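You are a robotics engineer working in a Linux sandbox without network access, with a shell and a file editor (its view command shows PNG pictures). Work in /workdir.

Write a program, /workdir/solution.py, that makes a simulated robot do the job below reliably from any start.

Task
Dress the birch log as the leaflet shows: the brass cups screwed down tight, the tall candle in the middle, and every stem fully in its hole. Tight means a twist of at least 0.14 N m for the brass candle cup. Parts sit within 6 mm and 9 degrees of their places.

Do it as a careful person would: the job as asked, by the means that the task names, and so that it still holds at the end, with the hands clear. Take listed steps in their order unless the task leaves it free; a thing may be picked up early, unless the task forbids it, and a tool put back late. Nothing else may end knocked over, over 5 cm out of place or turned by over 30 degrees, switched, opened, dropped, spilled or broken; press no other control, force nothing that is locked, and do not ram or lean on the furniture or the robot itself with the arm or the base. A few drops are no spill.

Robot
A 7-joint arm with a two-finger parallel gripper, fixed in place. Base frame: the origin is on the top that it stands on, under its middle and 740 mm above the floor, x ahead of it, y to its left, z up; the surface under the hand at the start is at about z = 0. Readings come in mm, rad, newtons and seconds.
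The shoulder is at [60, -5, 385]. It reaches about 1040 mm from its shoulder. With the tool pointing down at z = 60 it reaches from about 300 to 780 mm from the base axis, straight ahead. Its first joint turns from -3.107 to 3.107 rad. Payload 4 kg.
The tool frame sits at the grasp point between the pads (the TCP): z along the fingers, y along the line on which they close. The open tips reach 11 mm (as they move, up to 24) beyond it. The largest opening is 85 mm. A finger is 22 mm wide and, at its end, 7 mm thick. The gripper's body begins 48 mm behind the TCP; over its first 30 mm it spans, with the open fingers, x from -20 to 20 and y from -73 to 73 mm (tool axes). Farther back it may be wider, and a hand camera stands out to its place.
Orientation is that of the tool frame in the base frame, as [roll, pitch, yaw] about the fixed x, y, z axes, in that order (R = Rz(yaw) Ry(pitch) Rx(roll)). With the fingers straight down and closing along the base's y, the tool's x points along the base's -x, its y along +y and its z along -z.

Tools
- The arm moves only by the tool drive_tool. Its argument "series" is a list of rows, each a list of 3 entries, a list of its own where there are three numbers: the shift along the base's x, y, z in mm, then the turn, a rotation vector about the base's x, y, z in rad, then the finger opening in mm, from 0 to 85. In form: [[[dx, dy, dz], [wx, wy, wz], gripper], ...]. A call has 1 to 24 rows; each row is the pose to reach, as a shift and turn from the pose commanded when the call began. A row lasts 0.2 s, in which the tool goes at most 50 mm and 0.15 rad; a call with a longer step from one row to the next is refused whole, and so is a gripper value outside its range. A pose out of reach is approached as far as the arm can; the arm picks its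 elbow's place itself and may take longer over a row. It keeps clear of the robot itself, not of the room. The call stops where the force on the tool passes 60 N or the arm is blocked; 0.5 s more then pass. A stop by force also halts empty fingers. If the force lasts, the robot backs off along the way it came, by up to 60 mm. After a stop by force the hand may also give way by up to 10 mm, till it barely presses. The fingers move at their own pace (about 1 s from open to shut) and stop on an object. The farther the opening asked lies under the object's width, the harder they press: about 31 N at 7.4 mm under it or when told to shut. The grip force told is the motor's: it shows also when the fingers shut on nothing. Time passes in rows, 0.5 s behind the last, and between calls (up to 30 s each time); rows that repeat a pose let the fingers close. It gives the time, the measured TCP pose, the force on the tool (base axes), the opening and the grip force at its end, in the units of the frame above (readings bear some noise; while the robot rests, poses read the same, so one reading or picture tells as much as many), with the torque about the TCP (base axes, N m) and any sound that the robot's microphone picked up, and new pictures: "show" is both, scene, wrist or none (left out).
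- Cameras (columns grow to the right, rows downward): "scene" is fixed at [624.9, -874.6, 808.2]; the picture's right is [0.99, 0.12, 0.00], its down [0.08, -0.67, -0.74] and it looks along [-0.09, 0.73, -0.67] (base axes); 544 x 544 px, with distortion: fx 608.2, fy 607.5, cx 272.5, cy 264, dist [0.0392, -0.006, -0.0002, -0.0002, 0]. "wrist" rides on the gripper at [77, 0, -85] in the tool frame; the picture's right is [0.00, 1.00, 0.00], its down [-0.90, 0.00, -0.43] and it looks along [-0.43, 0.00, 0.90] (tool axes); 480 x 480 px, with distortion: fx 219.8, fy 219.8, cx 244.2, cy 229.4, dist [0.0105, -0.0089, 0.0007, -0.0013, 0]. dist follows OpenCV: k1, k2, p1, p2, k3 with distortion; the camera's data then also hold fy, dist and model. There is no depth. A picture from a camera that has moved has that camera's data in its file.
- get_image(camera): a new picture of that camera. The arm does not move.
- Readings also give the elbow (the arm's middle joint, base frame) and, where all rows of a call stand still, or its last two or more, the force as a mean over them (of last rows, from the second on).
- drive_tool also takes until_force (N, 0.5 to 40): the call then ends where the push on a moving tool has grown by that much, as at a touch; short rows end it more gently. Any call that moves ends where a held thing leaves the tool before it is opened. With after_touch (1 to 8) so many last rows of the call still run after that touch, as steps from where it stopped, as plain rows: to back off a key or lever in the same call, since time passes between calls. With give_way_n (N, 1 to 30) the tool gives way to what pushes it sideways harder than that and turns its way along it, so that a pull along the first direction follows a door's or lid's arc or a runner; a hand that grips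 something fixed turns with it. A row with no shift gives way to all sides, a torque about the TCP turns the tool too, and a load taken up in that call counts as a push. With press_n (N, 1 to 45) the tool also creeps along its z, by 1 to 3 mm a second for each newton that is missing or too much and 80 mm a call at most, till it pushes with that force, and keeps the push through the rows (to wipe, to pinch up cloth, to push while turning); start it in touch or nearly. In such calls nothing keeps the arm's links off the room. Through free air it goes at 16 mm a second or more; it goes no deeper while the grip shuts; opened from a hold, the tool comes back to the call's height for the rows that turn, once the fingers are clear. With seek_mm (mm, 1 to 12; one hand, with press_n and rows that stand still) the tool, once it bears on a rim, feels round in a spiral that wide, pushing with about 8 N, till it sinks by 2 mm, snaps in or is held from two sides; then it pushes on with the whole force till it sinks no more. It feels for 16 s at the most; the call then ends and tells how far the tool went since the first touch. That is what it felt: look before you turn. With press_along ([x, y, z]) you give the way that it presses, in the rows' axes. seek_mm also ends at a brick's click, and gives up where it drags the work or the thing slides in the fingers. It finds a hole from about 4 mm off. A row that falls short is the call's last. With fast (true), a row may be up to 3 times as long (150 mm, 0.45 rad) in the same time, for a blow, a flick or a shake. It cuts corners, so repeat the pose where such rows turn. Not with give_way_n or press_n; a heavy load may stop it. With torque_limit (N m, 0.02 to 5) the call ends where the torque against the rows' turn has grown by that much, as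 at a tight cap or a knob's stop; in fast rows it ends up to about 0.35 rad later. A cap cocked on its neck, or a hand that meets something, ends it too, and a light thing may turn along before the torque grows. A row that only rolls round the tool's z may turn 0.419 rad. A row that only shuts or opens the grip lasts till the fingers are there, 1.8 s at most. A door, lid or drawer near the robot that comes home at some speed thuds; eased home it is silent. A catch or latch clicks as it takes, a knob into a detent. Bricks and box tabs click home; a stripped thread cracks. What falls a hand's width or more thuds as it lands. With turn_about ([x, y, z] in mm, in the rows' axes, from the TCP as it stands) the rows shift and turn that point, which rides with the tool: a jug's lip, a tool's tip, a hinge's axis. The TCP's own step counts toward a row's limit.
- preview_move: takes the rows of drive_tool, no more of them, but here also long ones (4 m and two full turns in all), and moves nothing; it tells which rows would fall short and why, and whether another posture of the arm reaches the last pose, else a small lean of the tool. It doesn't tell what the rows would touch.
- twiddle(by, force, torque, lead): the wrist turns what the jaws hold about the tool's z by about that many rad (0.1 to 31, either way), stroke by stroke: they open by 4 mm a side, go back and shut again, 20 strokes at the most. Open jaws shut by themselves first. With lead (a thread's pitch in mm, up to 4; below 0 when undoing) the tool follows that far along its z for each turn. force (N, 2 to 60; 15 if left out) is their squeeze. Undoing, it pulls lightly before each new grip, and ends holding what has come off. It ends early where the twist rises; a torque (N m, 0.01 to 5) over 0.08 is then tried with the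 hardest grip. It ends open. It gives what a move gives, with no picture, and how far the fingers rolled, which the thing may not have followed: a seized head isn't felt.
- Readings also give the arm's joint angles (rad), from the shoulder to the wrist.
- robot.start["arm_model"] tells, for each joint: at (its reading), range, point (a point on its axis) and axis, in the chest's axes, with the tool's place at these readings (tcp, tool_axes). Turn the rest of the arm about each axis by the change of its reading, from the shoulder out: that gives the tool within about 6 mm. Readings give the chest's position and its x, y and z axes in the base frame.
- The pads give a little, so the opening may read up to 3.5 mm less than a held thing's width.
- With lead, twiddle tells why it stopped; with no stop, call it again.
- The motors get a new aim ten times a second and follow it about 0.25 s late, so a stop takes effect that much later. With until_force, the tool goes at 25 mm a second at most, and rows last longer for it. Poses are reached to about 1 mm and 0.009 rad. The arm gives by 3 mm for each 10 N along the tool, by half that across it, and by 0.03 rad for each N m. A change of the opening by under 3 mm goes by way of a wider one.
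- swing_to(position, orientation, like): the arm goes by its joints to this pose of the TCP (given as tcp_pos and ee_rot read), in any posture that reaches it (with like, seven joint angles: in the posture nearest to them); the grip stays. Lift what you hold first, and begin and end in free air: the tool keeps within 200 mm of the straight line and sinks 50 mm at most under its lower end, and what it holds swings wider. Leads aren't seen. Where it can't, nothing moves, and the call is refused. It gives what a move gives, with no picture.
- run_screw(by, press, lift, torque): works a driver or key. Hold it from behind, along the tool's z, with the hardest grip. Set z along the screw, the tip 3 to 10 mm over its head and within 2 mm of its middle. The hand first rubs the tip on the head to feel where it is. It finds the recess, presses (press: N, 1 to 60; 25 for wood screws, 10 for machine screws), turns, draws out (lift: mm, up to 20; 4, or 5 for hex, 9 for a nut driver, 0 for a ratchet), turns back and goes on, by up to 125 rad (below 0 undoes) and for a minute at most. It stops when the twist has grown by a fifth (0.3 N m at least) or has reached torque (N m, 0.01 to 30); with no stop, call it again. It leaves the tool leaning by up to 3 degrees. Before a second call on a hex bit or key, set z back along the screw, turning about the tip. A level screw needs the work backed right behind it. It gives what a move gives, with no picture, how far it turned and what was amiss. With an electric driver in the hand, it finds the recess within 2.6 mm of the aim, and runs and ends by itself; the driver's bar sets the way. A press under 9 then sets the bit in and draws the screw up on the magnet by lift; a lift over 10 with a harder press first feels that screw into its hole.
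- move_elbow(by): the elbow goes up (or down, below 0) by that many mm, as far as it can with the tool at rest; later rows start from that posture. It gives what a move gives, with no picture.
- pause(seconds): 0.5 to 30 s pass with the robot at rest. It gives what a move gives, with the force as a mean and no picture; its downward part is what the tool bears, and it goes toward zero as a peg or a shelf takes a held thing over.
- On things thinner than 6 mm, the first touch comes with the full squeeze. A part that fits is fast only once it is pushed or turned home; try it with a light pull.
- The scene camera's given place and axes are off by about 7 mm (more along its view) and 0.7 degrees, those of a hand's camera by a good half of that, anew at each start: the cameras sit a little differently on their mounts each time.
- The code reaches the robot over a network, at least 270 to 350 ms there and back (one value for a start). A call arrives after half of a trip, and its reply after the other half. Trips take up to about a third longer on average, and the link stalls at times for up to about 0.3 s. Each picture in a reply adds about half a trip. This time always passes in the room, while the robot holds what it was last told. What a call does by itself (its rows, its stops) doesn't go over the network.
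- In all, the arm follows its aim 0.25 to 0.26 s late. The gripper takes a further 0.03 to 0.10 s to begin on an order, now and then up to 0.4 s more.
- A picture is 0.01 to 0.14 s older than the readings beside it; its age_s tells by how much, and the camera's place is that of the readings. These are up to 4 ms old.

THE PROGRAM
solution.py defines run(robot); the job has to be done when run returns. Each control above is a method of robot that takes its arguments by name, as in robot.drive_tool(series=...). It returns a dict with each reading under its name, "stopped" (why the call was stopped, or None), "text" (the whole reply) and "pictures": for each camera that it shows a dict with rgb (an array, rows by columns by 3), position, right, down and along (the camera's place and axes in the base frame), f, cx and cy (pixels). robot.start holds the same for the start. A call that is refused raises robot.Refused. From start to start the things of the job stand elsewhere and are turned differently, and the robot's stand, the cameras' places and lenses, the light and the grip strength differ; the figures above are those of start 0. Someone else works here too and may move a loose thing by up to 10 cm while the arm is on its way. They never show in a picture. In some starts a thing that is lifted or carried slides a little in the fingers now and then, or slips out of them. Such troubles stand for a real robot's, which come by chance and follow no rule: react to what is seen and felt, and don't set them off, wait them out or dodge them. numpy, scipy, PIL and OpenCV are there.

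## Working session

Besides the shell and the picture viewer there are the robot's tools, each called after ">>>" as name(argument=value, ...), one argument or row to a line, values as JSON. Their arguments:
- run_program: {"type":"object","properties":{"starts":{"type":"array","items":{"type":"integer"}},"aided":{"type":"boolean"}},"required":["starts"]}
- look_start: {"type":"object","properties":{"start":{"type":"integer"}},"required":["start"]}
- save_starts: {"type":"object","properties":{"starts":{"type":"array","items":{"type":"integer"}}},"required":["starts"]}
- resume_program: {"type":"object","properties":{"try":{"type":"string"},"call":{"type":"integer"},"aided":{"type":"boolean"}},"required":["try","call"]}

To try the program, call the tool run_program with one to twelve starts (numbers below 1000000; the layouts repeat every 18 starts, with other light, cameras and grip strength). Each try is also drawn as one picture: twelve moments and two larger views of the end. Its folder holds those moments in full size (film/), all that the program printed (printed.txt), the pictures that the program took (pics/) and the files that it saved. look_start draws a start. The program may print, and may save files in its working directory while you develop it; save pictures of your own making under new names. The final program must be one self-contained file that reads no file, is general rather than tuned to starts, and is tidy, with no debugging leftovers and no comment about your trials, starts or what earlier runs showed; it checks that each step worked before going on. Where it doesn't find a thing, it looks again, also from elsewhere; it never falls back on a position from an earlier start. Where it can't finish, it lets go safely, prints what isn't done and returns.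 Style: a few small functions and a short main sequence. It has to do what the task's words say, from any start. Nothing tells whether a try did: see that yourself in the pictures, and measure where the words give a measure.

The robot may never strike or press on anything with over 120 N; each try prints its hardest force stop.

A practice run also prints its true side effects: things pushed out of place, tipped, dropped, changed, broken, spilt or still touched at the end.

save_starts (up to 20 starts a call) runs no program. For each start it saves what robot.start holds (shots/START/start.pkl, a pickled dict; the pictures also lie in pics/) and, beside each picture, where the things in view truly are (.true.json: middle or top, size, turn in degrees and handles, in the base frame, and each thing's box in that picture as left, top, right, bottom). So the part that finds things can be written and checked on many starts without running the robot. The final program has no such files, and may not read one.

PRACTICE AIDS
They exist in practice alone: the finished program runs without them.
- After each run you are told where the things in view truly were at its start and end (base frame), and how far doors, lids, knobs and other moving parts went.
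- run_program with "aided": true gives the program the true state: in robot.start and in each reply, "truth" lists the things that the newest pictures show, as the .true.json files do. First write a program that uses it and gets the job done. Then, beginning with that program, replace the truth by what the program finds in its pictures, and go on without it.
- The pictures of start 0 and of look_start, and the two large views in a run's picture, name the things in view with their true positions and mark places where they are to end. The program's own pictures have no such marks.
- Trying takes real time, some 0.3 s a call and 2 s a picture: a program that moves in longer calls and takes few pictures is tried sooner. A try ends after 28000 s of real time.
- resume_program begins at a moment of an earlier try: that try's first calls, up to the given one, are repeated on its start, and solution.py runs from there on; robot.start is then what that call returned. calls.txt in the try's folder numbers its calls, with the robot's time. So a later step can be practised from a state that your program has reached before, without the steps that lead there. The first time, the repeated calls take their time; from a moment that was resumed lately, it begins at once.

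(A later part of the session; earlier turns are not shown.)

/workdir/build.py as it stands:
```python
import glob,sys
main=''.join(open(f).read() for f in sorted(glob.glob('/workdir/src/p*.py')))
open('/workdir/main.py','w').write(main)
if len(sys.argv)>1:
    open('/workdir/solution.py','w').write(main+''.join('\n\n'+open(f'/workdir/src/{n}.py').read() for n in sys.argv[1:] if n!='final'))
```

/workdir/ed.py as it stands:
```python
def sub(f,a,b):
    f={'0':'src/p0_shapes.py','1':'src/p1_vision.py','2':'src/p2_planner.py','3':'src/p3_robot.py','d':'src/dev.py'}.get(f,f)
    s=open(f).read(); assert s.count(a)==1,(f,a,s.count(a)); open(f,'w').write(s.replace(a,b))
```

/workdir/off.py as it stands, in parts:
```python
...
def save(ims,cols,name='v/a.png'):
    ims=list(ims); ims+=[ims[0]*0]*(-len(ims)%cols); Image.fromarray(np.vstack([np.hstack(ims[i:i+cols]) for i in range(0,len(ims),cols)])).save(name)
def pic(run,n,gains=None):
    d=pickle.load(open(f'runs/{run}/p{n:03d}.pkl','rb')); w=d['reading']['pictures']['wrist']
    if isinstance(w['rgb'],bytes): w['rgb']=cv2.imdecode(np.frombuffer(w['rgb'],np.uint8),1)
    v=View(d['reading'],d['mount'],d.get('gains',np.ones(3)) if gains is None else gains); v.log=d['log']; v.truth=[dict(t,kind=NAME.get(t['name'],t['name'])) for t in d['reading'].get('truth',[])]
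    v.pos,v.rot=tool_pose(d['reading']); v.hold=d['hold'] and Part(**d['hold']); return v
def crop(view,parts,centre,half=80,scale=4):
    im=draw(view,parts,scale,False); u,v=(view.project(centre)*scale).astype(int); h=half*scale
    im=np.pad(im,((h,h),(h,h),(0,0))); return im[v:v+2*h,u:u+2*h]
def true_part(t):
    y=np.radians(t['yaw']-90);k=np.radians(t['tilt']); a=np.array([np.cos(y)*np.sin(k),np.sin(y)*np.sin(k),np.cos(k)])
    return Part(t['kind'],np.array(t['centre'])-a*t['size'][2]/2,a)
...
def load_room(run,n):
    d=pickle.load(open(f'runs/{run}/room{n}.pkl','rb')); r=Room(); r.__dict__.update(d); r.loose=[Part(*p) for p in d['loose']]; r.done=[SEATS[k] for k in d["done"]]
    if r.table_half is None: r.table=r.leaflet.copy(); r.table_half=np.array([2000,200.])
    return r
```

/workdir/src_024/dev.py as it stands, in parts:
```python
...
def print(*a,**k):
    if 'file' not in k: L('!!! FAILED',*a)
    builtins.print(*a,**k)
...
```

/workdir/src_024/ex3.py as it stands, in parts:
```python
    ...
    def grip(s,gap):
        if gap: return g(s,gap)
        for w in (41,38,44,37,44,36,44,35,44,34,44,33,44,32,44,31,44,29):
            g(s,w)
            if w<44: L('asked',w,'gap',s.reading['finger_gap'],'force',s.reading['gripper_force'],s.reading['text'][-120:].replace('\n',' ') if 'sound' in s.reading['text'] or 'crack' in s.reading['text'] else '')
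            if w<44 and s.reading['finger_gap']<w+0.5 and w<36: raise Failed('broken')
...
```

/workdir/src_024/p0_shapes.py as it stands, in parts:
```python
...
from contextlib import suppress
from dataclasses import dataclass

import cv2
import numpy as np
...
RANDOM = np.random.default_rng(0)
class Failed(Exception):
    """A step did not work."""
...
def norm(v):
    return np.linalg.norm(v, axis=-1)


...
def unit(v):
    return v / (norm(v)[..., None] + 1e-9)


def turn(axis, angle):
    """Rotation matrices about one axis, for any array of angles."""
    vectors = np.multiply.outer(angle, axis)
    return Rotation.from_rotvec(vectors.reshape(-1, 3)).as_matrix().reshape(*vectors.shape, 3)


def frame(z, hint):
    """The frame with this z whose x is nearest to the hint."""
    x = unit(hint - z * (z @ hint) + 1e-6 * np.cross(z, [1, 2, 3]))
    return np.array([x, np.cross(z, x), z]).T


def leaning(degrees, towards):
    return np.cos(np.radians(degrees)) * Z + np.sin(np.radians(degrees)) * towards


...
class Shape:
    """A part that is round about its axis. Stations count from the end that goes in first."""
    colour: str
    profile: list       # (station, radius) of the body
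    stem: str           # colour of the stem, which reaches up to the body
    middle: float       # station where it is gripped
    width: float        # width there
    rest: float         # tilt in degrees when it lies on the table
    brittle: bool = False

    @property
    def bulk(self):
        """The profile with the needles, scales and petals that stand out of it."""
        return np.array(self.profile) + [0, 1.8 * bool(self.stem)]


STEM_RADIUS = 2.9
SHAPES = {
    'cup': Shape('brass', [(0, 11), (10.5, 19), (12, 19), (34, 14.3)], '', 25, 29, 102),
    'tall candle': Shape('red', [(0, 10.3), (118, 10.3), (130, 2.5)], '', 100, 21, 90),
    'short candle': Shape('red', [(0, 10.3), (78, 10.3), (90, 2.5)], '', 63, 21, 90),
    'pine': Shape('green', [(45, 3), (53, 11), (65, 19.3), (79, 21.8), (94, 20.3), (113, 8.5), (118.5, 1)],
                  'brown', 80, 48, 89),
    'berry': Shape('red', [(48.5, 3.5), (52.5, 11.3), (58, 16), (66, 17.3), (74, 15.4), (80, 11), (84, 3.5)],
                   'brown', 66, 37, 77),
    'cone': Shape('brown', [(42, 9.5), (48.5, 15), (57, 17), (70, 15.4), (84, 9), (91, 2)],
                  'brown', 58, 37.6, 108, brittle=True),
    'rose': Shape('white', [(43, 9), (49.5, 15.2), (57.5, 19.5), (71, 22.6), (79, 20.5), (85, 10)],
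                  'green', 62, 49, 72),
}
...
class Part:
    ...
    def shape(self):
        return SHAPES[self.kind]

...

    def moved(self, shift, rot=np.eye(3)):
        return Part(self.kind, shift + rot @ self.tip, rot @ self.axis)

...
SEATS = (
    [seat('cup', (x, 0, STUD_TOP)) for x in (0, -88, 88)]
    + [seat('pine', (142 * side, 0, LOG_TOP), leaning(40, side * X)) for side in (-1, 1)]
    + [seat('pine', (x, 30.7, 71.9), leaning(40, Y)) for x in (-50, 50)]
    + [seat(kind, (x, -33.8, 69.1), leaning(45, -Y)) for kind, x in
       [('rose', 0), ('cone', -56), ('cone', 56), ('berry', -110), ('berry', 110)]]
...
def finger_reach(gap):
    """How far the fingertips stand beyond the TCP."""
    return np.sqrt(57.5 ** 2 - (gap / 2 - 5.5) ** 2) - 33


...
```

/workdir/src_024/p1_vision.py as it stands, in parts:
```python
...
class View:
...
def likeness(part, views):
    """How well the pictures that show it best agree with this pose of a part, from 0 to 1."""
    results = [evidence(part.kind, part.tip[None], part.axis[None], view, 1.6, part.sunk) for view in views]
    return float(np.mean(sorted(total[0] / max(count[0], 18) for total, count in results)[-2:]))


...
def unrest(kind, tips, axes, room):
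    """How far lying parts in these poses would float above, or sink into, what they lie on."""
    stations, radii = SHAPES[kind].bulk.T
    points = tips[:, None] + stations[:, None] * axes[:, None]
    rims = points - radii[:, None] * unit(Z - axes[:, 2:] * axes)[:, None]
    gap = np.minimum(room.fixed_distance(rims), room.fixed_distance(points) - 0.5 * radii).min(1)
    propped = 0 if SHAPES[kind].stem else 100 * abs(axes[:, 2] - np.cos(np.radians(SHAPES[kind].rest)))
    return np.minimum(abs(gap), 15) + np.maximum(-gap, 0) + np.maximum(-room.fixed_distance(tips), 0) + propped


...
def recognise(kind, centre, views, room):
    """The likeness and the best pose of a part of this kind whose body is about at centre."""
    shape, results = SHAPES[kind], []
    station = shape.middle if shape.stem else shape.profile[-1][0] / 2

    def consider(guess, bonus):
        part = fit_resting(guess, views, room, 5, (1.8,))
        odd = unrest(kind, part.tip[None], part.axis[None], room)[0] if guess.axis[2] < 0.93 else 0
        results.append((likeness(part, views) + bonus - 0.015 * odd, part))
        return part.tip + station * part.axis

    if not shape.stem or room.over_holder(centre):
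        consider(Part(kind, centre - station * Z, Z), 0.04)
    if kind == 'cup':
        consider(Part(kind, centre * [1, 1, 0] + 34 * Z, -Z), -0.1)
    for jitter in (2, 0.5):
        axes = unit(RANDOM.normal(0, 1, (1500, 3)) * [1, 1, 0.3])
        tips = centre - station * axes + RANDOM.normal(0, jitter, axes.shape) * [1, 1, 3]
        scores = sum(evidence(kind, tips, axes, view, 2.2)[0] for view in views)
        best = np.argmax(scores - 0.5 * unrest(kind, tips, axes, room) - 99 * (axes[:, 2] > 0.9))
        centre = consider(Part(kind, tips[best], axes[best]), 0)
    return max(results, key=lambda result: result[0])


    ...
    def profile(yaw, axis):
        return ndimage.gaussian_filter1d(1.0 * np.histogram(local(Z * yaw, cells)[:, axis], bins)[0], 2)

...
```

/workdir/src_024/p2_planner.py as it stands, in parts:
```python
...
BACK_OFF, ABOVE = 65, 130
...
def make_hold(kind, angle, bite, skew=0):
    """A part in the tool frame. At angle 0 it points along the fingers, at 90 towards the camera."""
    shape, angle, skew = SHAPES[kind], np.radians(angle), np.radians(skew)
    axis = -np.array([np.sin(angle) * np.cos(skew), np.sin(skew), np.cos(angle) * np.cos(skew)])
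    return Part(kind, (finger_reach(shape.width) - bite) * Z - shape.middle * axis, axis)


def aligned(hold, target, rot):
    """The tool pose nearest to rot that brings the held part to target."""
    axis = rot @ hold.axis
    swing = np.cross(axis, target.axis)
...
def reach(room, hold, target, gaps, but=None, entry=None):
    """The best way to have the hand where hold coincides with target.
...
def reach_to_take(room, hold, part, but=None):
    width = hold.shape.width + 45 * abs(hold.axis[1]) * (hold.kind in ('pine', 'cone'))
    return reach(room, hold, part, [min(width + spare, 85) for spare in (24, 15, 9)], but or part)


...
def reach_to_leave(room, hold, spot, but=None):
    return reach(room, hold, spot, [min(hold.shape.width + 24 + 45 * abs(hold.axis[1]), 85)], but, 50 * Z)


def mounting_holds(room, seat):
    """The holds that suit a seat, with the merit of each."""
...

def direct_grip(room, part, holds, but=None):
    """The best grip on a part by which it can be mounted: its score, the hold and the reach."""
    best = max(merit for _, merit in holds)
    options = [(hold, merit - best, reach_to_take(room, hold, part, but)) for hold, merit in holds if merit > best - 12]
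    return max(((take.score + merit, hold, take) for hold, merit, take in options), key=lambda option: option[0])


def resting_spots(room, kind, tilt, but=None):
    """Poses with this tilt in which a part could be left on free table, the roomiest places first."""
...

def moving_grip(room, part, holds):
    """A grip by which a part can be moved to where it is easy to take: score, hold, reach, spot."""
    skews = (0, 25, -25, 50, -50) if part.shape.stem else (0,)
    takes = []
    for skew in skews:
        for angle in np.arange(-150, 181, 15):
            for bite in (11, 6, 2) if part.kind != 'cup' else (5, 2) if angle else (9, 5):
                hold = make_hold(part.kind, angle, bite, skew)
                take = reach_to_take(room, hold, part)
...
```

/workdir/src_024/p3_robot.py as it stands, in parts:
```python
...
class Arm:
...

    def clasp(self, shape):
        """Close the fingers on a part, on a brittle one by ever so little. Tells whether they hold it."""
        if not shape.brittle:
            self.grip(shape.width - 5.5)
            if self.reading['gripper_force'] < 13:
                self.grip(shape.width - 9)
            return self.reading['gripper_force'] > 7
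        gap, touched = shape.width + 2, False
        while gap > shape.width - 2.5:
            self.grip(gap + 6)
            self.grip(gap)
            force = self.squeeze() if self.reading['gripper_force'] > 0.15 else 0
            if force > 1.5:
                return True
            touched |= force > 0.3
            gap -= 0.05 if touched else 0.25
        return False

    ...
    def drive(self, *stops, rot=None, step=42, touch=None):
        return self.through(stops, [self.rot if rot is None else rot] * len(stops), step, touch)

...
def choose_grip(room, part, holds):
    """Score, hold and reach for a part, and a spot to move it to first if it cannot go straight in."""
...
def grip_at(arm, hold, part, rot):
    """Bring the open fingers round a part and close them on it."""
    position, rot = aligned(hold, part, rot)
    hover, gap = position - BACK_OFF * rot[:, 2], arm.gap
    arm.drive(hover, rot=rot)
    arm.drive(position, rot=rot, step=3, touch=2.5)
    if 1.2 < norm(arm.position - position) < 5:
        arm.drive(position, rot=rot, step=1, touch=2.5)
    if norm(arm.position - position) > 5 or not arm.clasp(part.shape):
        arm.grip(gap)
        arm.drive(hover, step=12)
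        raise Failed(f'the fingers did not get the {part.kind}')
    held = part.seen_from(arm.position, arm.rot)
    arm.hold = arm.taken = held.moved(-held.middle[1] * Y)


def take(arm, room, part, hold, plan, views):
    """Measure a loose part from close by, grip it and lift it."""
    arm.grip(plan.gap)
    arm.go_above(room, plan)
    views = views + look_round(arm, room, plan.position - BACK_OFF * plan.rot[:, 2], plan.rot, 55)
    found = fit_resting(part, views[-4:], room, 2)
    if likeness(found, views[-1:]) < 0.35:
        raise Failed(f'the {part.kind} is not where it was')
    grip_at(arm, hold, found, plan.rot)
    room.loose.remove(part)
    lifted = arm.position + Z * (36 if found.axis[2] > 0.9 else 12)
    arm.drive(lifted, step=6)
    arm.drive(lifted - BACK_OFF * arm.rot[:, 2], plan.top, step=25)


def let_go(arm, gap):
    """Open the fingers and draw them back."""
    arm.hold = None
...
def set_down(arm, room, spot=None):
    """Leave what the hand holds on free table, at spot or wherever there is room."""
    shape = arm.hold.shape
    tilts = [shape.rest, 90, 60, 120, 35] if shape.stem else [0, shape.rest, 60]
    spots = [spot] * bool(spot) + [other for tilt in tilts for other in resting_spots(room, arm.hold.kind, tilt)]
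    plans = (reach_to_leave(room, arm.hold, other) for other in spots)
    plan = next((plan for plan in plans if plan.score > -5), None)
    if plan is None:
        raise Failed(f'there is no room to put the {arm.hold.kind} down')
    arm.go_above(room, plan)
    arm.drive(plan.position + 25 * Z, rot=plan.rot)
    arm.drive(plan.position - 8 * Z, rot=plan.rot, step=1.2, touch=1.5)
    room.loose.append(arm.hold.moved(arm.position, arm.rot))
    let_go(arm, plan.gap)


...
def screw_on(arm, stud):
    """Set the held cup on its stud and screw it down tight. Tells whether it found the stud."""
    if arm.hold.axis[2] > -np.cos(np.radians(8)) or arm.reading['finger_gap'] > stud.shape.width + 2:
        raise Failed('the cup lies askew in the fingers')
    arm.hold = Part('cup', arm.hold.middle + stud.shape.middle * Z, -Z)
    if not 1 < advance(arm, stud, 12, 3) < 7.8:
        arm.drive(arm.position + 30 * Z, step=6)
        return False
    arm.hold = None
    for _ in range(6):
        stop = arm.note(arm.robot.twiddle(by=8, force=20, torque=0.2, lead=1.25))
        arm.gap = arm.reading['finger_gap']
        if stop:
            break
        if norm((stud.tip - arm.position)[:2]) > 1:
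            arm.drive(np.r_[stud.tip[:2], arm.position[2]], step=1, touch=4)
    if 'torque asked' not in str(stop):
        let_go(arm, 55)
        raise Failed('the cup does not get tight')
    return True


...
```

```bash
cd /workdir && grep -h "FAILED" runs/019_*/log.txt runs/021_*/log.txt runs/024_*/log.txt | sed 's/.*FAILED [0-9]* s: //' | grep -v "Not done" | sort | uniq -c | sort -rn; export OMP_NUM_THREADS=1; cat > t40.py <<'E'
from off import *
for n in (22,82,150,176):
    v=pic('024_start135',n)
    print(n,[(t['centre'],t['tilt'],t['yaw'],t['size']) for t in v.truth if t['kind']=='cup'])
E
python3 t40.py; for r in 019_* 021_* 024_*; do :; done; for d in runs/019_* runs/021_* runs/024_*; do echo $d $(grep -c slipped $d/log.txt) $(tail -1 $d/log.txt | cut -c1-5); done
```

```text
      9 the cone is not where it was.
      7 there is no good way to grip the cup.
      4 the pine does not go into its place.
      3 the cup lies askew in the fingers.
      2 the fingers did not get the cone.
      2 3884 c1585 p571 !!! FAILED there is no good way to grip the cone
      2 1503 c566 p202 !!! FAILED no loose pine is in sight
      1 there is no good way to grip the berry.
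      1 the short candle does not go into its place.
      1 the rose slipped out of the fingers.
      1 the rose has slid in the fingers.
      1 the rose does not go into its place.
      1 the pine has slid in the fingers.
      1 the cup slipped out of the fingers.
      1 the berry does not go into its place.
      1 something is in the way.
      1 6817 c2871 p1002 !!! FAILED the arm was stopped on its way
      1 6816 c2870 p1002 !!! FAILED the arm was stopped on its way
      1 6815 c2869 p1002 !!! FAILED the arm was stopped on its way
      1 6814 c2868 p1002 !!! FAILED the arm was stopped on its way
      1 6812 c2867 p1002 !!! FAILED the arm was stopped on its way
      1 6811 c2866 p1002 !!! FAILED the arm was stopped on its way
      1 6810 c2865 p1002 !!! FAILED the arm was stopped on its way
      1 6808 c2864 p1002 !!! FAILED the arm was stopped on its way
      1 6807 c2863 p1002 !!! FAILED the arm was stopped on its way
      1 6806 c2862 p1002 !!! FAILED the arm was stopped on its way
      1 6805 c2861 p1002 !!! FAILED the arm was stopped on its way
      1 6803 c2860 p1002 !!! FAILED the arm was stopped on its way
      1 6802 c2859 p1002 !!! FAILED the arm was stopped on its way
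      1 6801 c2858 p1002 !!! FAILED the arm was stopped on its way
      1 6799 c2857 p1002 !!! FAILED the arm was stopped on its way
      1 6798 c2856 p1002 !!! FAILED the arm was stopped on its way
      1 6797 c2855 p1002 !!! FAILED the arm was stopped on its way
      1 6796 c2854 p1002 !!! FAILED the arm was stopped on its way
      1 6794 c2853 p1002 !!! FAILED the arm was stopped on its way
      1 6793 c2852 p1002 !!! FAILED the arm was stopped on its way
      1 6792 c2851 p1002 !!! FAILED the arm was stopped on its way
      1 6790 c2850 p1002 !!! FAILED the arm was stopped on its way
      1 6789 c2849 p1002 !!! FAILED the arm was stopped on its way
      1 6788 c2848 p1002 !!! FAILED the arm was stopped on its way
      1 6787 c2847 p1002 !!! FAILED the arm was stopped on its way
      1 6785 c2846 p1002 !!! FAILED the arm was stopped on its way
      1 6784 c2845 p1002 !!! FAILED the arm was stopped on its way
      1 6783 c2844 p1002 !!! FAILED the arm was stopped on its way
      1 6781 c2843 p1002 !!! FAILED the arm was stopped on its way
      1 6780 c2842 p1002 !!! FAILED the arm was stopped on its way
      1 6779 c2841 p1002 !!! FAILED the arm was stopped on its way
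      1 6777 c2840 p1002 !!! FAILED the arm was stopped on its way
      1 6776 c2839 p1002 !!! FAILED the arm was stopped on its way
      1 6775 c2838 p1002 !!! FAILED the arm was stopped on its way
      1 6774 c2837 p1002 !!! FAILED the arm was stopped on its way
      1 6772 c2836 p1002 !!! FAILED the arm was stopped on its way
      1 6771 c2835 p1002 !!! FAILED the arm was stopped on its way
      1 6770 c2834 p1002 !!! FAILED the arm was stopped on its way
      1 6768 c2833 p1002 !!! FAILED the arm was stopped on its way
      1 6767 c2832 p1002 !!! FAILED the arm was stopped on its way
      1 6766 c2831 p1002 !!! FAILED the arm was stopped on its way
      1 6764 c2830 p1002 !!! FAILED the arm was stopped on its way
      1 6763 c2829 p1002 !!! FAILED the arm was stopped on its way
      1 6762 c2828 p1002 !!! FAILED the arm was stopped on its way
      1 6760 c2827 p1002 !!! FAILED the arm was stopped on its way
      1 6759 c2826 p1002 !!! FAILED the arm was stopped on its way
      1 6758 c2825 p1002 !!! FAILED the arm was stopped on its way
      1 6757 c2824 p1002 !!! FAILED the arm was stopped on its way
      1 6755 c2823 p1002 !!! FAILED the arm was stopped on its way
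      1 6754 c2822 p1002 !!! FAILED the arm was stopped on its way
      1 6753 c2821 p1002 !!! FAILED the arm was stopped on its way
      1 6751 c2820 p1002 !!! FAILED the arm was stopped on its way
      1 6750 c2819 p1002 !!! FAILED the arm was stopped on its way
      1 6749 c2818 p1002 !!! FAILED the arm was stopped on its way
      1 6748 c2817 p1002 !!! FAILED the arm was stopped on its way
      1 6746 c2816 p1002 !!! FAILED the arm was stopped on its way
      1 6745 c2815 p1002 !!! FAILED the arm was stopped on its way
      1 6744 c2814 p1002 !!! FAILED the arm was stopped on its way
      1 6742 c2813 p1002 !!! FAILED the arm was stopped on its way
      1 6741 c2812 p1002 !!! FAILED the arm was stopped on its way
      1 6740 c2811 p1002 !!! FAILED the arm was stopped on its way
      1 6739 c2810 p1002 !!! FAILED the arm was stopped on its way
      1 6737 c2809 p1002 !!! FAILED the arm was stopped on its way
      1 6736 c2808 p1002 !!! FAILED the arm was stopped on its way
      1 6735 c2807 p1002 !!! FAILED the arm was stopped on its way
      1 6733 c2806 p1002 !!! FAILED the arm was stopped on its way
      1 6732 c2805 p1002 !!! FAILED the arm was stopped on its way
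      1 6731 c2804 p1002 !!! FAILED the arm was stopped on its way
      1 6730 c2803 p1002 !!! FAILED the arm was stopped on its way
      1 6728 c2802 p1002 !!! FAILED the arm was stopped on its way
      1 6727 c2801 p1002 !!! FAILED the arm was stopped on its way
      1 6726 c2800 p1002 !!! FAILED the arm was stopped on its way
      1 6724 c2799 p1002 !!! FAILED the arm was stopped on its way
      1 6723 c2798 p1002 !!! FAILED the arm was stopped on its way
      1 6722 c2797 p1002 !!! FAILED the arm was stopped on its way
      1 6720 c2796 p1002 !!! FAILED the arm was stopped on its way
      1 6719 c2795 p1002 !!! FAILED the arm was stopped on its way
      1 6718 c2794 p1002 !!! FAILED the arm was stopped on its way
      1 6717 c2793 p1002 !!! FAILED the arm was stopped on its way
      1 6715 c2792 p1002 !!! FAILED the arm was stopped on its way
      1 6714 c2791 p1002 !!! FAILED the arm was stopped on its way
      1 6713 c2790 p1002 !!! FAILED the arm was stopped on its way
      1 6711 c2789 p1002 !!! FAILED the arm was stopped on its way
      1 6710 c2788 p1002 !!! FAILED the arm was stopped on its way
      1 6708 c2787 p1002 !!! FAILED the arm was stopped on its way
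      1 6699 c2785 p1002 !!! FAILED row 1 steps farther than a row can; nothing moved
      1 6542 c2729 p983 !!! FAILED 516.9025853081791 is not a number from -400 to 400
      1 6429 c2688 p967 !!! FAILED the pine is not where it was
      1 6089 c2493 p916 !!! FAILED the berry is not where it was
      1 5996 c2456 p900 !!! FAILED the berry is not where it was
      1 5904 c2418 p884 !!! FAILED the berry is not where it was
      1 5812 c2381 p868 !!! FAILED row 1 steps farther than a row can; nothing moved
      1 5726 c2351 p855 !!! FAILED row 1 steps farther than a row can; nothing moved
      1 5602 c2301 p837 !!! FAILED the berry is not where it was
      1 5481 c2263 p821 !!! FAILED there is no good way to grip the berry
      1 5437 c2236 p808 !!! FAILED the berry is not where it was
      1 5422 c2228 p805 !!! FAILED the berry is not where it was
      1 5329 c2190 p789 !!! FAILED the berry is not where it was
      1 5197 c2144 p770 !!! FAILED there is no good way to grip the berry
      1 5153 c2536 p563 !!! FAILED the rose stands out of its hole
      1 5146 c2114 p757 !!! FAILED the berry is not where it was
      1 5035 c2079 p741 !!! FAILED no loose berry is in sight
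      1 5006 c2454 p541 !!! FAILED the rose stands out of its hole
      1 4986 c2050 p728 !!! FAILED the berry is not where it was
      1 4892 c2012 p712 !!! FAILED the berry is not where it was
      1 4860 c2373 p519 !!! FAILED the fingers did not get the rose
      1 4800 c1976 p696 !!! FAILED the berry is not where it was
      1 4783 c2330 p503 !!! FAILED the rose stands out of its hole
      1 4782 c1967 p693 !!! FAILED the arm was stopped on its way
      1 4654 c1927 p677 !!! FAILED there is no good way to grip the cone
      1 4641 c2249 p481 !!! FAILED the rose stands out of its hole
      1 4578 c1893 p664 !!! FAILED the arm was stopped on its way
      1 4497 c1863 p651 !!! FAILED the fingers did not get the cone
      1 4382 c1813 p632 !!! FAILED the cone is not where it was
      1 4249 c1757 p613 !!! FAILED the cone has slid in the fingers
      1 3990 c1622 p587 !!! FAILED the cone is not where it was
      1 3783 c1546 p555 !!! FAILED the cone is not where it was
      1 3692 c1509 p539 !!! FAILED the arm was stopped on its way
      1 3630 c1732 p416 !!! FAILED the rose stands out of its hole
      1 3612 c1480 p526 !!! FAILED the fingers did not get the cone
      1 3497 c1431 p507 !!! FAILED the cone is not where it was
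      1 3485 c1653 p394 !!! FAILED the rose stands out of its hole
      1 3398 c1392 p491 !!! FAILED the fingers did not get the cone
      1 3289 c1344 p472 !!! FAILED the cone is not where it was
      1 3101 c1381 p359 !!! FAILED The job is not finished.
      1 3096 c1376 p324 !!! FAILED the pine does not go into its place
      1 3054 c1224 p450 !!! FAILED the fingers did not get the cone
      1 3020 c1202 p444 !!! FAILED the fingers did not get the rose
      1 3002 c1425 p327 !!! FAILED The log is dressed.
      1 2936 c1392 p337 !!! FAILED The log is dressed.
      1 2899 c1148 p425 !!! FAILED the fingers did not get the rose
      1 2783 c1096 p406 !!! FAILED the rose is not where it was
      1 2771 c1222 p289 !!! FAILED the pine does not go into its place
      1 2684 c1052 p387 !!! FAILED the rose is not where it was
      1 2598 c1016 p371 !!! FAILED the fingers did not get the rose
      1 2472 c963 p352 !!! FAILED the fingers did not get the rose
      1 2441 c1159 p235 !!! FAILED the pine stands out of its hole
      1 2440 c1068 p254 !!! FAILED the pine does not go into its place
      1 2436 c1234 p273 !!! FAILED The log is dressed.
      1 2416 c1172 p282 !!! FAILED The log is dressed.
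      1 2394 c1219 p245 !!! FAILED The log is dressed.
      1 2354 c910 p333 !!! FAILED the fingers did not get the rose
      1 2314 c1124 p254 !!! FAILED The log is dressed.
      1 2239 c859 p314 !!! FAILED the fingers did not get the rose
      1 2159 c835 p308 !!! FAILED no loose pine is in sight
      1 2119 c915 p219 !!! FAILED the pine does not go into its place
      1 2114 c808 p295 !!! FAILED the pine is not where it was
      1 2004 c761 p279 !!! FAILED the pine is not where it was
      1 1871 c717 p263 !!! FAILED no loose pine is in sight
      1 1826 c752 p211 !!! FAILED the pine slipped out of the fingers
      1 1812 c681 p250 !!! FAILED the pine is not where it was
      1 1758 c742 p178 !!! FAILED the pine is not in its place
      1 1707 c637 p234 !!! FAILED the pine is not where it was
      1 1650 c670 p194 !!! FAILED something is in the way
      1 1617 c601 p218 !!! FAILED the pine is not where it was
      1 1548 c584 p202 !!! FAILED The job is not finished.
      1 1511 c610 p173 !!! FAILED the pine slipped out of the fingers
      1 1458 c539 p189 !!! FAILED the pine is not where it was
      1 1368 c546 p154 !!! FAILED something is in the way
      1 1366 c503 p173 !!! FAILED the pine is not where it was
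      1 1267 c496 p121 !!! FAILED something is in the way
      1 1246 c467 p157 !!! FAILED no loose pine is in sight
      1 1216 c475 p122 !!! FAILED the fingers did not get the rose
      1 1202 c440 p144 !!! FAILED the pine is not where it was
      1 1155 c452 p126 !!! FAILED the pine is not in its place
      1 1116 c418 p106 !!! FAILED something is in the way
      1 1115 c405 p128 !!! FAILED the pine is not where it was
      1 1019 c378 p88 !!! FAILED something is in the way
      1  999 c369 p112 !!! FAILED no loose pine is in sight
      1  955 c342 p99 !!! FAILED the pine is not where it was
      1  954 c352 p89 !!! FAILED the pine does not go into its place
      1  948 c350 p96 !!! FAILED the pine is not where it was
      1  895 c313 p79 !!! FAILED something is in the way
      1  877 c317 p81 !!! FAILED the pine is not where it was
      1  847 c308 p78 !!! FAILED the pine is not where it was
      1  733 c238 p60 !!! FAILED the pine has slid in the fingers
      1  354 c138 p39 !!! FAILED the cup slipped out of the fingers
      1   47 c29 p13 !!! FAILED the log is not in sight
22 [([25.0, 292.0, 17.0], 0, -124.0, [38.0, 38.0, 34.0]), ([32.0, 433.0, 17.0], 0, 25.0, [38.0, 38.0, 34.0]), ([159.0, 545.0, 17.0], 0, 101.0, [38.0, 38.0, 34.0])]
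82 [([337.0, 310.0, 93.0], 0, 100.0, [38.0, 38.0, 34.0]), ([11.0, 419.0, 19.0], 58, 25.0, [38.0, 38.0, 34.0]), ([425.0, 310.0, 93.0], 0, 174.0, [38.0, 38.0, 34.0])]
150 [([337.0, 310.0, 93.0], 0, 100.0, [38.0, 38.0, 34.0]), ([11.0, 419.0, 19.0], 58, 25.0, [38.0, 38.0, 34.0]), ([425.0, 310.0, 93.0], 0, 174.0, [38.0, 38.0, 34.0])]
176 [([337.0, 310.0, 93.0], 0, 100.0, [38.0, 38.0, 34.0]), ([1.0, 501.0, 17.0], 180, -23.0, [38.0, 38.0, 34.0]), ([425.0, 310.0, 93.0], 0, 174.0, [38.0, 38.0, 34.0])]
runs/019_start18 3 3761
runs/019_start20 0 2595
runs/019_start30 0 5229
runs/019_start32 0 2997
runs/021_start21 0 2516
runs/021_start24 0 2435
runs/021_start47 0 6817
runs/021_start49 0 2534
runs/024_start105 0 2436
runs/024_start109 0 2314
runs/024_start112 0 2394
runs/024_start116 0 3101
runs/024_start118 0 2416
runs/024_start124 1 2936
runs/024_start135 1 1548
runs/024_start47 0 3002
```

```bash
cd /workdir && export OMP_NUM_THREADS=1 && cat > e50.py <<'E'
from ed import sub
# shapes
sub('0',"    rest: float         # tilt in degrees when it lies on the table\n","    rests: tuple        # tilts in degrees at which it can lie on the table\n")
sub('0',"""STEM_RADIUS = 2.9
SHAPES = {
    'cup': Shape('brass', [(0, 11), (10.5, 19), (12, 19), (34, 14.3)], '', 25, 29, 102),
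    'tall candle': Shape('red', [(0, 10.3), (118, 10.3), (130, 2.5)], '', 100, 21, 90),
    'short candle': Shape('red', [(0, 10.3), (78, 10.3), (90, 2.5)], '', 63, 21, 90),""",
"""STEM_RADIUS, FLANGE = 2.9, 12
SHAPES = {
    'cup': Shape('brass', [(0, 11.5), (FLANGE - 1, 19), (FLANGE + 0.5, 19), (34, 14.3)], '', 25, 29, (102, 58)),
    'tall candle': Shape('red', [(0, 10.3), (118, 10.3), (130, 2.5)], '', 100, 21, (90,)),
    'short candle': Shape('red', [(0, 10.3), (78, 10.3), (90, 2.5)], '', 63, 21, (90,)),""")
sub('0',"80, 48, 89)","80, 48, (89,))"); sub('0',"66, 37, 77)","66, 37, (77,))"); sub('0',"37.6, 108, brittle","37.6, (108,), brittle"); sub('0',"62, 49, 72)","62, 49, (72,))")
sub('0','''    def moved(self, shift, rot=np.eye(3)):''','''    @property
    def girth(self):
        """How wide it is along y, which is the way the fingers close when it is given in the tool frame."""
        along, across = self.axis[1], np.hypot(self.axis[0], self.axis[2])
        return max(self.shape.bulk @ [along, across]) + max(self.shape.bulk @ [-along, across])

    def moved(self, shift, rot=np.eye(3)):''')
# vision
sub('1',"""    propped = 0 if SHAPES[kind].stem else 100 * abs(axes[:, 2] - np.cos(np.radians(SHAPES[kind].rest)))
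""","""    propped = 0 if SHAPES[kind].stem else 100 * abs(axes[:, 2:] - np.cos(np.radians(SHAPES[kind].rests))).min(1)
""")
sub('1',"""    if kind == 'cup':
        consider(Part(kind, centre * [1, 1, 0] + 34 * Z, -Z), -0.1)
    for jitter in (2, 0.5):
        axes = unit(RANDOM.normal(0, 1, (1500, 3)) * [1, 1, 0.3])
""","""    for jitter, rest in product((2, 0.5), shape.rests):
        axes = unit(RANDOM.normal(0, 1, (1500, 3)) * [1, 1, 0.3])
        if not shape.stem:
            axes = leaning(rest, unit(axes * [1, 1, 0]))
""")
sub('0',"from dataclasses import dataclass\n","from dataclasses import dataclass\nfrom itertools import product\n")
E
python3 e50.py && python3 build.py && cat > t41.py <<'E'
from off import *
run='024_start135'; room=load_room(run,2)
for ns in ([20,21,22],[80,81,82],[148,149,150],[148,149,150,151,152],[151,152],[174,175,176]):
    vs=[pic(run,n) for n in ns]
    t=min([t for t in vs[-1].truth if t['kind']=='cup'],key=lambda t:norm(np.array(t['centre'])-[10,420,17])); tp=true_part(t)
    for k in range(3):
        s,p=recognise('cup',np.array(t['centre'])+RANDOM.normal(0,2,3),vs,room)
        print(ns,t['tilt'],'true like %.2f'%likeness(tp,vs),'found %.2f'%s,'tilt %.0f'%np.degrees(np.arccos(p.axis[2])),'ang err %.0f'%np.degrees(np.arccos(np.clip(p.axis@tp.axis,-1,1))),np.round(p.tip+12*p.axis-tp.tip-12*tp.axis,1))
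E
python3 t41.py
```

```text
[20, 21, 22] 0 true like 0.98 found 1.03 tilt 0 ang err 0 [-0.1  0.3 -0. ]
[20, 21, 22] 0 true like 0.98 found 1.03 tilt 0 ang err 0 [-0.1  0.3 -0. ]
[20, 21, 22] 0 true like 0.98 found 1.03 tilt 0 ang err 0 [-0.1  0.3 -0. ]
[80, 81, 82] 58 true like 0.56 found 0.96 tilt 58 ang err 74 [ 5.5 -2.   0.3]
[80, 81, 82] 58 true like 0.56 found 0.96 tilt 58 ang err 74 [ 5.5 -2.   0.3]
[80, 81, 82] 58 true like 0.56 found 0.97 tilt 58 ang err 74 [ 5.5 -1.9  0.3]
[148, 149, 150] 58 true like 0.49 found 0.69 tilt 102 ang err 85 [-4.6 -2.9  2.4]
[148, 149, 150] 58 true like 0.49 found 0.74 tilt 58 ang err 73 [ 6.6 -1.9  0.3]
[148, 149, 150] 58 true like 0.49 found 0.74 tilt 58 ang err 73 [ 6.6 -1.9  0.3]
[148, 149, 150, 151, 152] 58 true like 0.56 found 0.82 tilt 58 ang err 72 [ 6.5 -1.8  0.4]
[148, 149, 150, 151, 152] 58 true like 0.56 found 0.82 tilt 58 ang err 72 [ 6.5 -1.9  0.4]
[148, 149, 150, 151, 152] 58 true like 0.56 found 0.82 tilt 58 ang err 72 [ 6.5 -1.9  0.4]
[151, 152] 58 true like 0.50 found 0.85 tilt 58 ang err 70 [ 3.7 -1.5  0.3]
[151, 152] 58 true like 0.50 found 0.85 tilt 58 ang err 70 [ 3.7 -1.5  0.3]
[151, 152] 58 true like 0.50 found 0.85 tilt 58 ang err 70 [ 3.8 -1.5  0.3]
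[174, 175, 176] 180 true like 0.93 found 0.98 tilt 0 ang err 180 [ -0.3  -0.4 -10. ]
[174, 175, 176] 180 true like 0.93 found 0.98 tilt 0 ang err 180 [ -0.3  -0.4 -10. ]
[174, 175, 176] 180 true like 0.93 found 0.98 tilt 0 ang err 180 [ -0.3  -0.4 -10. ]
```

```bash
cd /workdir && export OMP_NUM_THREADS=1 && cat > t42.py <<'E'
from off import *
run='024_start135'; room=load_room(run,2)
vs=[pic(run,n) for n in (80,81,82)]
s,p=recognise('cup',np.array([11,419,19.]),vs,room)
print(s,p.tip+17*p.axis,p.axis)
ims=[]
for n in (80,82,148,149,150,151,152):
    v=pic(run,n); ims.append(crop(v,[p,np.array([p.tip,p.tip+34*p.axis])],p.tip+17*p.axis,35,4)); print(n,round(likeness(p,[v]),2),v.place.round())
save(ims,4)
E
python3 t42.py
```

```text
0.9648795145975521 [ 10.78085998 419.09249817  19.31362607] [-0.77275689 -0.34934716  0.52990881]
80 0.79 [  9. 534. 318.]
82 0.96 [-45. 477. 318.]
148 0.56 [184. 326. 243.]
149 0.8 [197. 486. 242.]
150 0.63 [193. 402. 240.]
151 0.75 [197. 428.  88.]
152 0.85 [188. 375.  89.]
```

View /workdir/v/a.png

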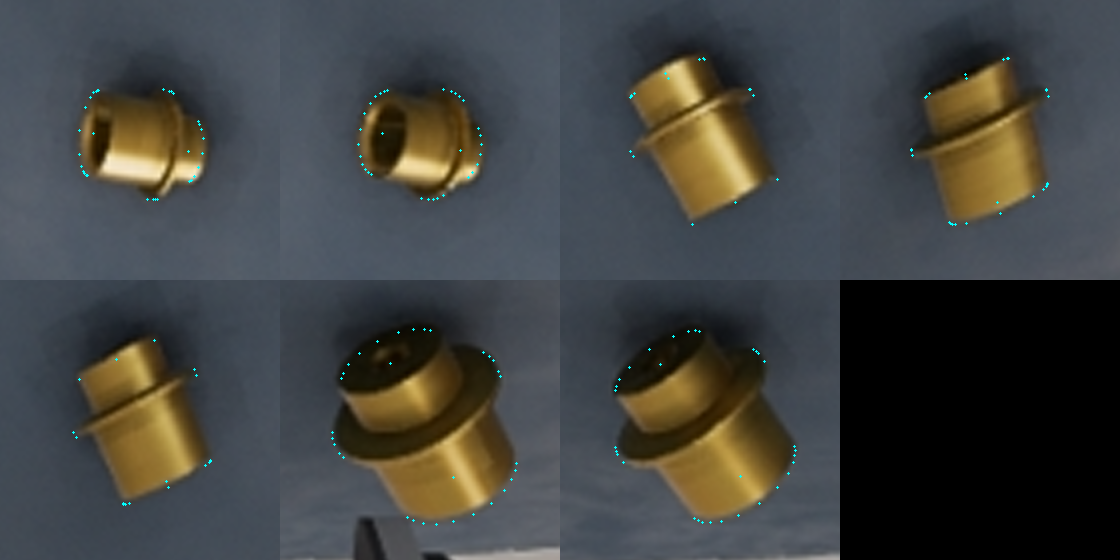

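```bash
cd /workdir && export OMP_NUM_THREADS=1 && cat > e51.py <<'E'
from ed import sub
sub('2','''    """A part in the tool frame. At angle 0 it points along the fingers, at 90 towards the camera."""
    shape, angle, skew = SHAPES[kind], np.radians(angle), np.radians(skew)
    axis = -np.array([np.sin(angle) * np.cos(skew), np.sin(skew), np.cos(angle) * np.cos(skew)])
    return Part(kind, (finger_reach(shape.width) - bite) * Z - shape.middle * axis, axis)
''','''    """A part in the tool frame. At angle 0 it points along the fingers, at 90 towards the camera.

    A cup is held by its barrel from the top, and by its flange from any other side.
    """
    shape, angle, skew = SHAPES[kind], np.radians(angle), np.radians(skew)
    axis = -np.array([np.sin(angle) * np.cos(skew), np.sin(skew), np.cos(angle) * np.cos(skew)])
    station = FLANGE if kind == 'cup' and angle else shape.middle
    return Part(kind, (finger_reach(shape.width) - bite) * Z - station * axis, axis)
''')
sub('2','''    width = hold.shape.width + 45 * abs(hold.axis[1]) * (hold.kind in ('pine', 'cone'))
    return reach(room, hold, part, [min(width + spare, 85) for spare in (24, 15, 9)], but or part)''',
'''    return reach(room, hold, part, [min(hold.girth + spare, 85) for spare in (24, 15, 9)], but or part)''')
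sub('2',"[min(hold.shape.width + 24 + 45 * abs(hold.axis[1]), 85)]","[min(hold.girth + 24, 85)]")
sub('2','''    best = max(merit for _, merit in holds)
    options =''','''    if part.kind == 'cup' and part.axis[2] < 0.9:
        return -99, None, None
    best = max(merit for _, merit in holds)
    options =''')
s=open('src/p2_planner.py').read()
i=s.index('def moving_grip')
s=s[:i]+'''def all_grips(room, part):
    """Grips on a part from all sides, the best first: score, hold and reach. Skewed ones are a last resort."""
    grips = []
    for skew in (0, 25, -25, 50, -50) if part.shape.stem else (0,):
        for angle in np.arange(-150, 181, 15):
            for bite in (11, 6, 2) if part.kind != 'cup' else (6, 4):
                hold = make_hold(part.kind, angle, bite, skew)
                take = reach_to_take(room, hold, part)
                grips.append((take.score + 0.4 * (bite - 11) - 0.1 * abs(skew) - (angle < 0), hold, take))
                if take.score > 3 or take.rot is None:
                    break
        if skew <= 0 and max(option[0] for option in grips) > 0:
            break
    return sorted(grips, key=lambda option: -option[0])


def moving_grip(room, part, holds):
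    """A grip by which a part can be moved to where it is easy to take: score, hold, reach, spot."""
    grips, best = all_grips(room, part), (-99, None, None, None)
    tilts = [0] if part.kind == 'cup' or part.sunk and not part.shape.stem else [*part.shape.rests]
    if part.shape.stem and part.axis[2] < 0:
        tilts.append(np.degrees(np.arccos(part.axis[2])))
    for tilt in tilts:
        takes = [grip for grip in grips if abs(np.degrees(np.arccos(-grip[1].axis[2])) - tilt) < 65][:10]
        for spot in resting_spots(room, part.kind, tilt, part):
            later = direct_grip(room, spot, holds, part)[0]
            for score, hold, take in takes:
                if min(score, later) > best[0] + 0.5:
                    total = min(score, later, reach_to_leave(room, hold, spot, part).score + 2)
                    best = max(best, (total, hold, take, spot), key=lambda option: option[0])
            if best[0] > min(takes[0][0] - 1, 2):
                return best
    return best
'''
open('src/p2_planner.py','w').write(s)
sub('3','''    def clasp(self, shape):
        """Close the fingers on a part, on a brittle one by ever so little. Tells whether they hold it."""
        if not''','''    def clasp(self, hold):
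        """Close the fingers on a part, on a brittle one by ever so little. Tells whether they hold it."""
        shape = hold.shape
        if not''')
sub('3',"gap, touched = shape.width + 2, False","gap, touched = hold.girth + 2 + 15 * abs(hold.axis[1]), False")
sub('3',"arm.clasp(part.shape)","arm.clasp(hold)")
sub('3','''    arm.drive(lifted - BACK_OFF * arm.rot[:, 2], plan.top, step=25)
''','''    arm.drive(lifted - BACK_OFF * arm.rot[:, 2], plan.top, step=25)
    if part.kind == 'cup' and hold.axis[2] < -0.99 and arm.reading['finger_gap'] > part.shape.width + 4:
        arm.hold = Part('cup', arm.hold.tip + part.shape.profile[-1][0] * arm.hold.axis, -arm.hold.axis)
        raise Failed('the fingers are on the flange of the cup, so it is upside down')
''')
sub('3',"tilts = [shape.rest, 90, 60, 120, 35] if shape.stem else [0, shape.rest, 60]","tilts = [*shape.rests, 90, 60, 120, 35] if shape.stem else [0, *shape.rests, 60, 125]")
sub('3'," or arm.reading['finger_gap'] > stud.shape.width + 2:",":")
E
python3 e51.py && python3 build.py dev && grep -n "\.rest\b" src/p*.py; cat > t43.py <<'E'
from off import *
run='024_start135'; room=load_room(run,3)
cup=[p for p in room.loose if p.kind=='cup'][0]; holds=mounting_holds(room,SEATS[2])
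for tilt,h in ((58,10),(102,15.9)):
  for yaw in range(0,360,45):
    cup.axis=leaning(tilt,turn(Z,np.radians(yaw))@X); cup.tip=np.array([11,419,0])-17*cup.axis*[1,1,0]+h*Z; cup.sunk=False
    t=time.time(); s,hold,plan,spot=choose_grip(room,cup,holds)
    print(tilt,yaw,round(s,1),hold and (round(np.degrees(np.arctan2(-hold.axis[0],-hold.axis[2]))),np.round(hold.tip+12*hold.axis,1)),plan and int(np.degrees(np.arccos(-plan.rot[2,2]))),spot and spot.tip.round(),round(time.time()-t,1))
E
python3 t43.py; ./lg.sh 024_start116 1900 2400 | grep -v "fit_log\|touch r" | head -40
```

```text
58 0 -2 (30, array([ 0. ,  0. , 17.8])) 28 [  0. 500.   0.] 0.6
58 45 -2 (30, array([ 0. ,  0. , 17.8])) 28 [  0. 500.   0.] 0.6
58 90 -2 (45, array([ 0. ,  0. , 17.8])) 13 [  0. 500.   0.] 0.6
58 135 -2 (-45, array([ 0. ,  0. , 17.8])) 13 [  0. 500.   0.] 0.9
58 180 -2 (45, array([ 0. ,  0. , 17.8])) 15 [  0. 500.   0.] 0.7
58 225 -2 (45, array([ 0. ,  0. , 17.8])) 13 [  0. 500.   0.] 0.7
58 270 -2 (45, array([ 0. ,  0. , 17.8])) 13 [  0. 500.   0.] 0.5
58 315 -2 (45, array([ 0. ,  0. , 17.8])) 13 [  0. 500.   0.] 0.8
102 0 -2.3 (-60, array([ 0. ,  0. , 19.8])) 42 [  0. 500.   0.] 0.5
102 45 -8.9 (-60, array([ 0. ,  0. , 19.8])) 43 [  0. 500.   0.] 0.5
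102 90 -99 None None None 0.4
102 135 -99 None None None 0.6
102 180 -99 None None None 0.4
102 225 -99 None None None 0.3
102 270 -99 None None None 0.3
102 315 -39.4 (-60, array([ 0. ,  0. , 19.8])) 50 [  0. 500.   0.] 1.5
1906 p203 at e[-0.7,-0.4,1.0] tilt108-3 yaw-3
1989 p203 clasp True asked 37.0 gap 37.6 F 1.5
1997 p203 take [-0.4,0.0,16.4] ang70 sk0
2003 p203 elbow 54 44.39999999999998
2005 p204 mh 0.94 [-0.1,-0.1,16.5] ang70 sk-0 e[0.5,0.2,-1.0] tilt72-2 yaw+4
2010 p205 mh 0.91 [-0.3,-0.3,16.1] ang70 sk0 e[-0.3,-0.4,-1.6] tilt47-3 yaw-18
2013 p205 bring_to score 1.6 gap 50 lean 41 yz 0.45
2019 p205 advance depth 9.9
2026 p205 press_home 23.2 of 24.1
2040 p208 seated cone seat8 fit out 1.3 like 0.89 T [-0.5,0.5,0.3] tilt 48
2040 p208 cg cone [504.7,429.9,18.6] -2.7 [0.0,0.0,11.9] ang75 sk25 gap80.61782177833148 lean9 MOVE
2055 p210 lc 0.93 e[1.4,-1.4,-0.2] tilt80-2 yaw+2
2055 p210 cg cone [505.1,429.8,18.6] -2.0 [0.0,0.0,11.9] ang75 sk50 gap85 lean2 MOVE
2077 p213 at e[0.3,-1.3,0.1] tilt80-2 yaw+3
2087 p213 HEARD crash
2192 p213 clasp False asked 35.1 gap 35.2 F 0.0
2196 p213 !!! FAILED 2196 s: the fingers did not get the cone.
2240 p226 survey ta0.94 sh0.93 sh0.92 be0.72 be0.63 co0.42 table [650.0,405.0] [0.82 0.84 0.9 ] n=6
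2240 p226 cg cone [507.0,423.3,21.2] 4.7 [0.0,0.0,11.9] ang50 sk-0 gap61.6 lean18 
2282 p228 lc 0.46 e[289.4,160.2,-38.8] tilt48+103 yaw+44
2282 p228 cg cone [513.9,420.1,30.8] -3.8 [0.0,0.0,11.9] ang150 sk-0 gap61.6 lean19 MOVE
2306 p231 at e[293.8,158.9,-37.6] tilt48+106 yaw+31
2374 p231 clasp False asked 35.4 gap 34.8 F 0.1
2377 p231 !!! FAILED 2378 s: the fingers did not get the cone.
```

```bash
cd /workdir && export OMP_NUM_THREADS=1 && cat > e52.py <<'E'
from ed import sub
sub('2','''    tilts = [0] if part.kind == 'cup' or part.sunk and not part.shape.stem else [*part.shape.rests]
    if part.shape.stem and part.axis[2] < 0:
        tilts.append(np.degrees(np.arccos(part.axis[2])))
    for tilt in tilts:
''','''    for tilt in tilts_to_leave(part):
''')
sub('2',"            later = direct_grip(room, spot, holds, part)[0]\n","            later = -1 if toppled(spot) else direct_grip(room, spot, holds, part)[0]\n")
sub('2',"    if part.kind == 'cup' and part.axis[2] < 0.9:\n","    if toppled(part):\n")
sub('2','''def direct_grip(room''','''def toppled(part):
    return part.kind == 'cup' and part.axis[2] < 0.9


def direct_grip(room''')
sub('2','''def moving_grip(room''','''def tilts_to_leave(part):
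    """The tilts at which a part may be put down, the best first. A cup that leans a little rights itself."""
    if part.kind == 'cup':
        return [0, 18, min(part.shape.rests)]
    if not part.shape.stem:
        return [0] if part.sunk else [*part.shape.rests]
    return [*part.shape.rests] + [np.degrees(np.arccos(part.axis[2]))] * bool(part.axis[2] < 0)


def moving_grip(room''')
E
python3 e52.py && python3 build.py dev && python3 t43.py; grep -n "" runs/024_start135/calls.txt | sed -n '60,66p;180,184p;498,503p' | cut -c1-150
```

```text
58 0 -2 (30, array([ 0. ,  0. , 17.8])) 28 [  0. 500.   0.] 0.6
58 45 -2 (30, array([ 0. ,  0. , 17.8])) 28 [  0. 500.   0.] 0.7
58 90 -2 (45, array([ 0. ,  0. , 17.8])) 13 [  0. 500.   0.] 0.6
58 135 -2 (-45, array([ 0. ,  0. , 17.8])) 13 [  0. 500.   0.] 0.9
58 180 -2 (45, array([ 0. ,  0. , 17.8])) 15 [  0. 500.   0.] 0.8
58 225 -2 (45, array([ 0. ,  0. , 17.8])) 13 [  0. 500.   0.] 0.8
58 270 -2 (45, array([ 0. ,  0. , 17.8])) 13 [  0. 500.   0.] 0.6
58 315 -2 (45, array([ 0. ,  0. , 17.8])) 13 [  0. 500.   0.] 0.9
102 0 -2.3 (-60, array([ 0. ,  0. , 19.8])) 42 [  0. 500.   0.] 0.5
102 45 -8.9 (-60, array([ 0. ,  0. , 19.8])) 43 [  0. 500.   0.] 0.5
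102 90 -99 None None None 0.4
102 135 -99 None None None 0.7
102 180 -99 None None None 0.5
102 225 -99 None None None 0.4
102 270 -99 None None None 0.3
102 315 -4 (75, array([ 0. ,  0. , 19.8])) 27 [  0. 515.  10.] 6.8
60:60 135.2 s drive_tool
61:61 137.6 s drive_tool
62:62 140.1 s drive_tool
63:63 141.4 s pause
64:64 142.9 s pause
65:65 144.3 s pause
66:66 145.4 s drive_tool
180:180 565.2 s get_image
181:181 567.0 s drive_tool
182:182 567.5 s get_image
183:183 572.0 s drive_tool
184:184 577.2 s drive_tool
498:498 1350.3 s drive_tool
499:499 1351.6 s drive_tool
500:500 1353.5 s drive_tool
501:501 1355.8 s drive_tool
502:502 1358.2 s drive_tool
503:503 1363.0 s drive_tool
```

```bash
cd /workdir && export OMP_NUM_THREADS=1 && cat > t44.py <<'E'
from off import *
run='024_start135'; room=load_room(run,3)
cup=[p for p in room.loose if p.kind=='cup'][0]; holds=mounting_holds(room,SEATS[2])
cup.axis=leaning(102,turn(Z,np.radians(180))@X); cup.tip=np.array([11,419,0])-17*cup.axis*[1,1,0]+15.9*Z; cup.sunk=False
g=all_grips(room,cup)
for s,h,t in g[:12]:
    print(round(s,1),round(np.degrees(np.arctan2(-h.axis[0],-h.axis[2]))),[round(max(reach_to_leave(room,h,sp,cup).score for sp in resting_spots(room,'cup',tl,cup)),1) for tl in (0,18,58)])
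E
python3 t44.py
```

```text
4.8 105 [-99, -99, np.float64(5.6)]
4.7 120 [-99, -99, -99]
4.1 -105 [-99, -99, np.float64(5.0)]
3.7 -90 [-99, -99, np.float64(6.4)]
3.3 -120 [-99, -99, np.float64(3.2)]
2.5 90 [-99, -99, np.float64(7.0)]
2.2 135 [-99, -99, -99]
0.8 150 [-99, -99, -99]
0.8 -75 [-99, np.float64(1.9), np.float64(7.1)]
0.5 -135 [-99, -99, -99]
0.2 150 [-99, -99, -99]
-1.2 -150 [-99, -99, -99]
```

```bash
cd /workdir && export OMP_NUM_THREADS=1 && python3 -c "
from ed import sub
sub('2','if best[0] > min(takes[0][0] - 1, 2):','if best[0] > min(grips[0][0] - 1, 2):')" && python3 build.py dev && python3 t43.py | cut -c1-100
```

```text
58 0 -2 (30, array([ 0. ,  0. , 17.8])) 28 [  0. 500.   0.] 0.7
58 45 -2 (30, array([ 0. ,  0. , 17.8])) 28 [  0. 500.   0.] 0.7
58 90 -2 (45, array([ 0. ,  0. , 17.8])) 13 [  0. 500.   0.] 0.7
58 135 -2 (-45, array([ 0. ,  0. , 17.8])) 13 [  0. 500.   0.] 1.0
58 180 -2 (45, array([ 0. ,  0. , 17.8])) 15 [  0. 500.   0.] 0.8
58 225 -2 (45, array([ 0. ,  0. , 17.8])) 13 [  0. 500.   0.] 0.8
58 270 -2 (45, array([ 0. ,  0. , 17.8])) 13 [  0. 500.   0.] 0.6
58 315 -2 (45, array([ 0. ,  0. , 17.8])) 13 [  0. 500.   0.] 0.9
102 0 -2 (-75, array([ 0. ,  0. , 17.8])) 27 [  5. 500.   4.] 2.1
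102 45 -2 (-75, array([ 0. ,  0. , 17.8])) 27 [  5. 500.   4.] 2.1
102 90 -2 (-75, array([ 0. ,  0. , 17.8])) 27 [  5. 500.   4.] 6.3
102 135 -2 (-75, array([ 0. ,  0. , 17.8])) 27 [  5. 500.   4.] 6.4
102 180 -2.2 (-75, array([ 0. ,  0. , 17.8])) 27 [  5. 500.   4.] 6.5
102 225 -2.2 (-75, array([ 0. ,  0. , 19.8])) 27 [  5. 500.   4.] 6.4
102 270 -4 (90, array([ 0. ,  0. , 17.8])) 12 [ 10. 510.  10.] 6.6
102 315 -4 (75, array([ 0. ,  0. , 19.8])) 27 [  0. 515.  10.] 7.0
```

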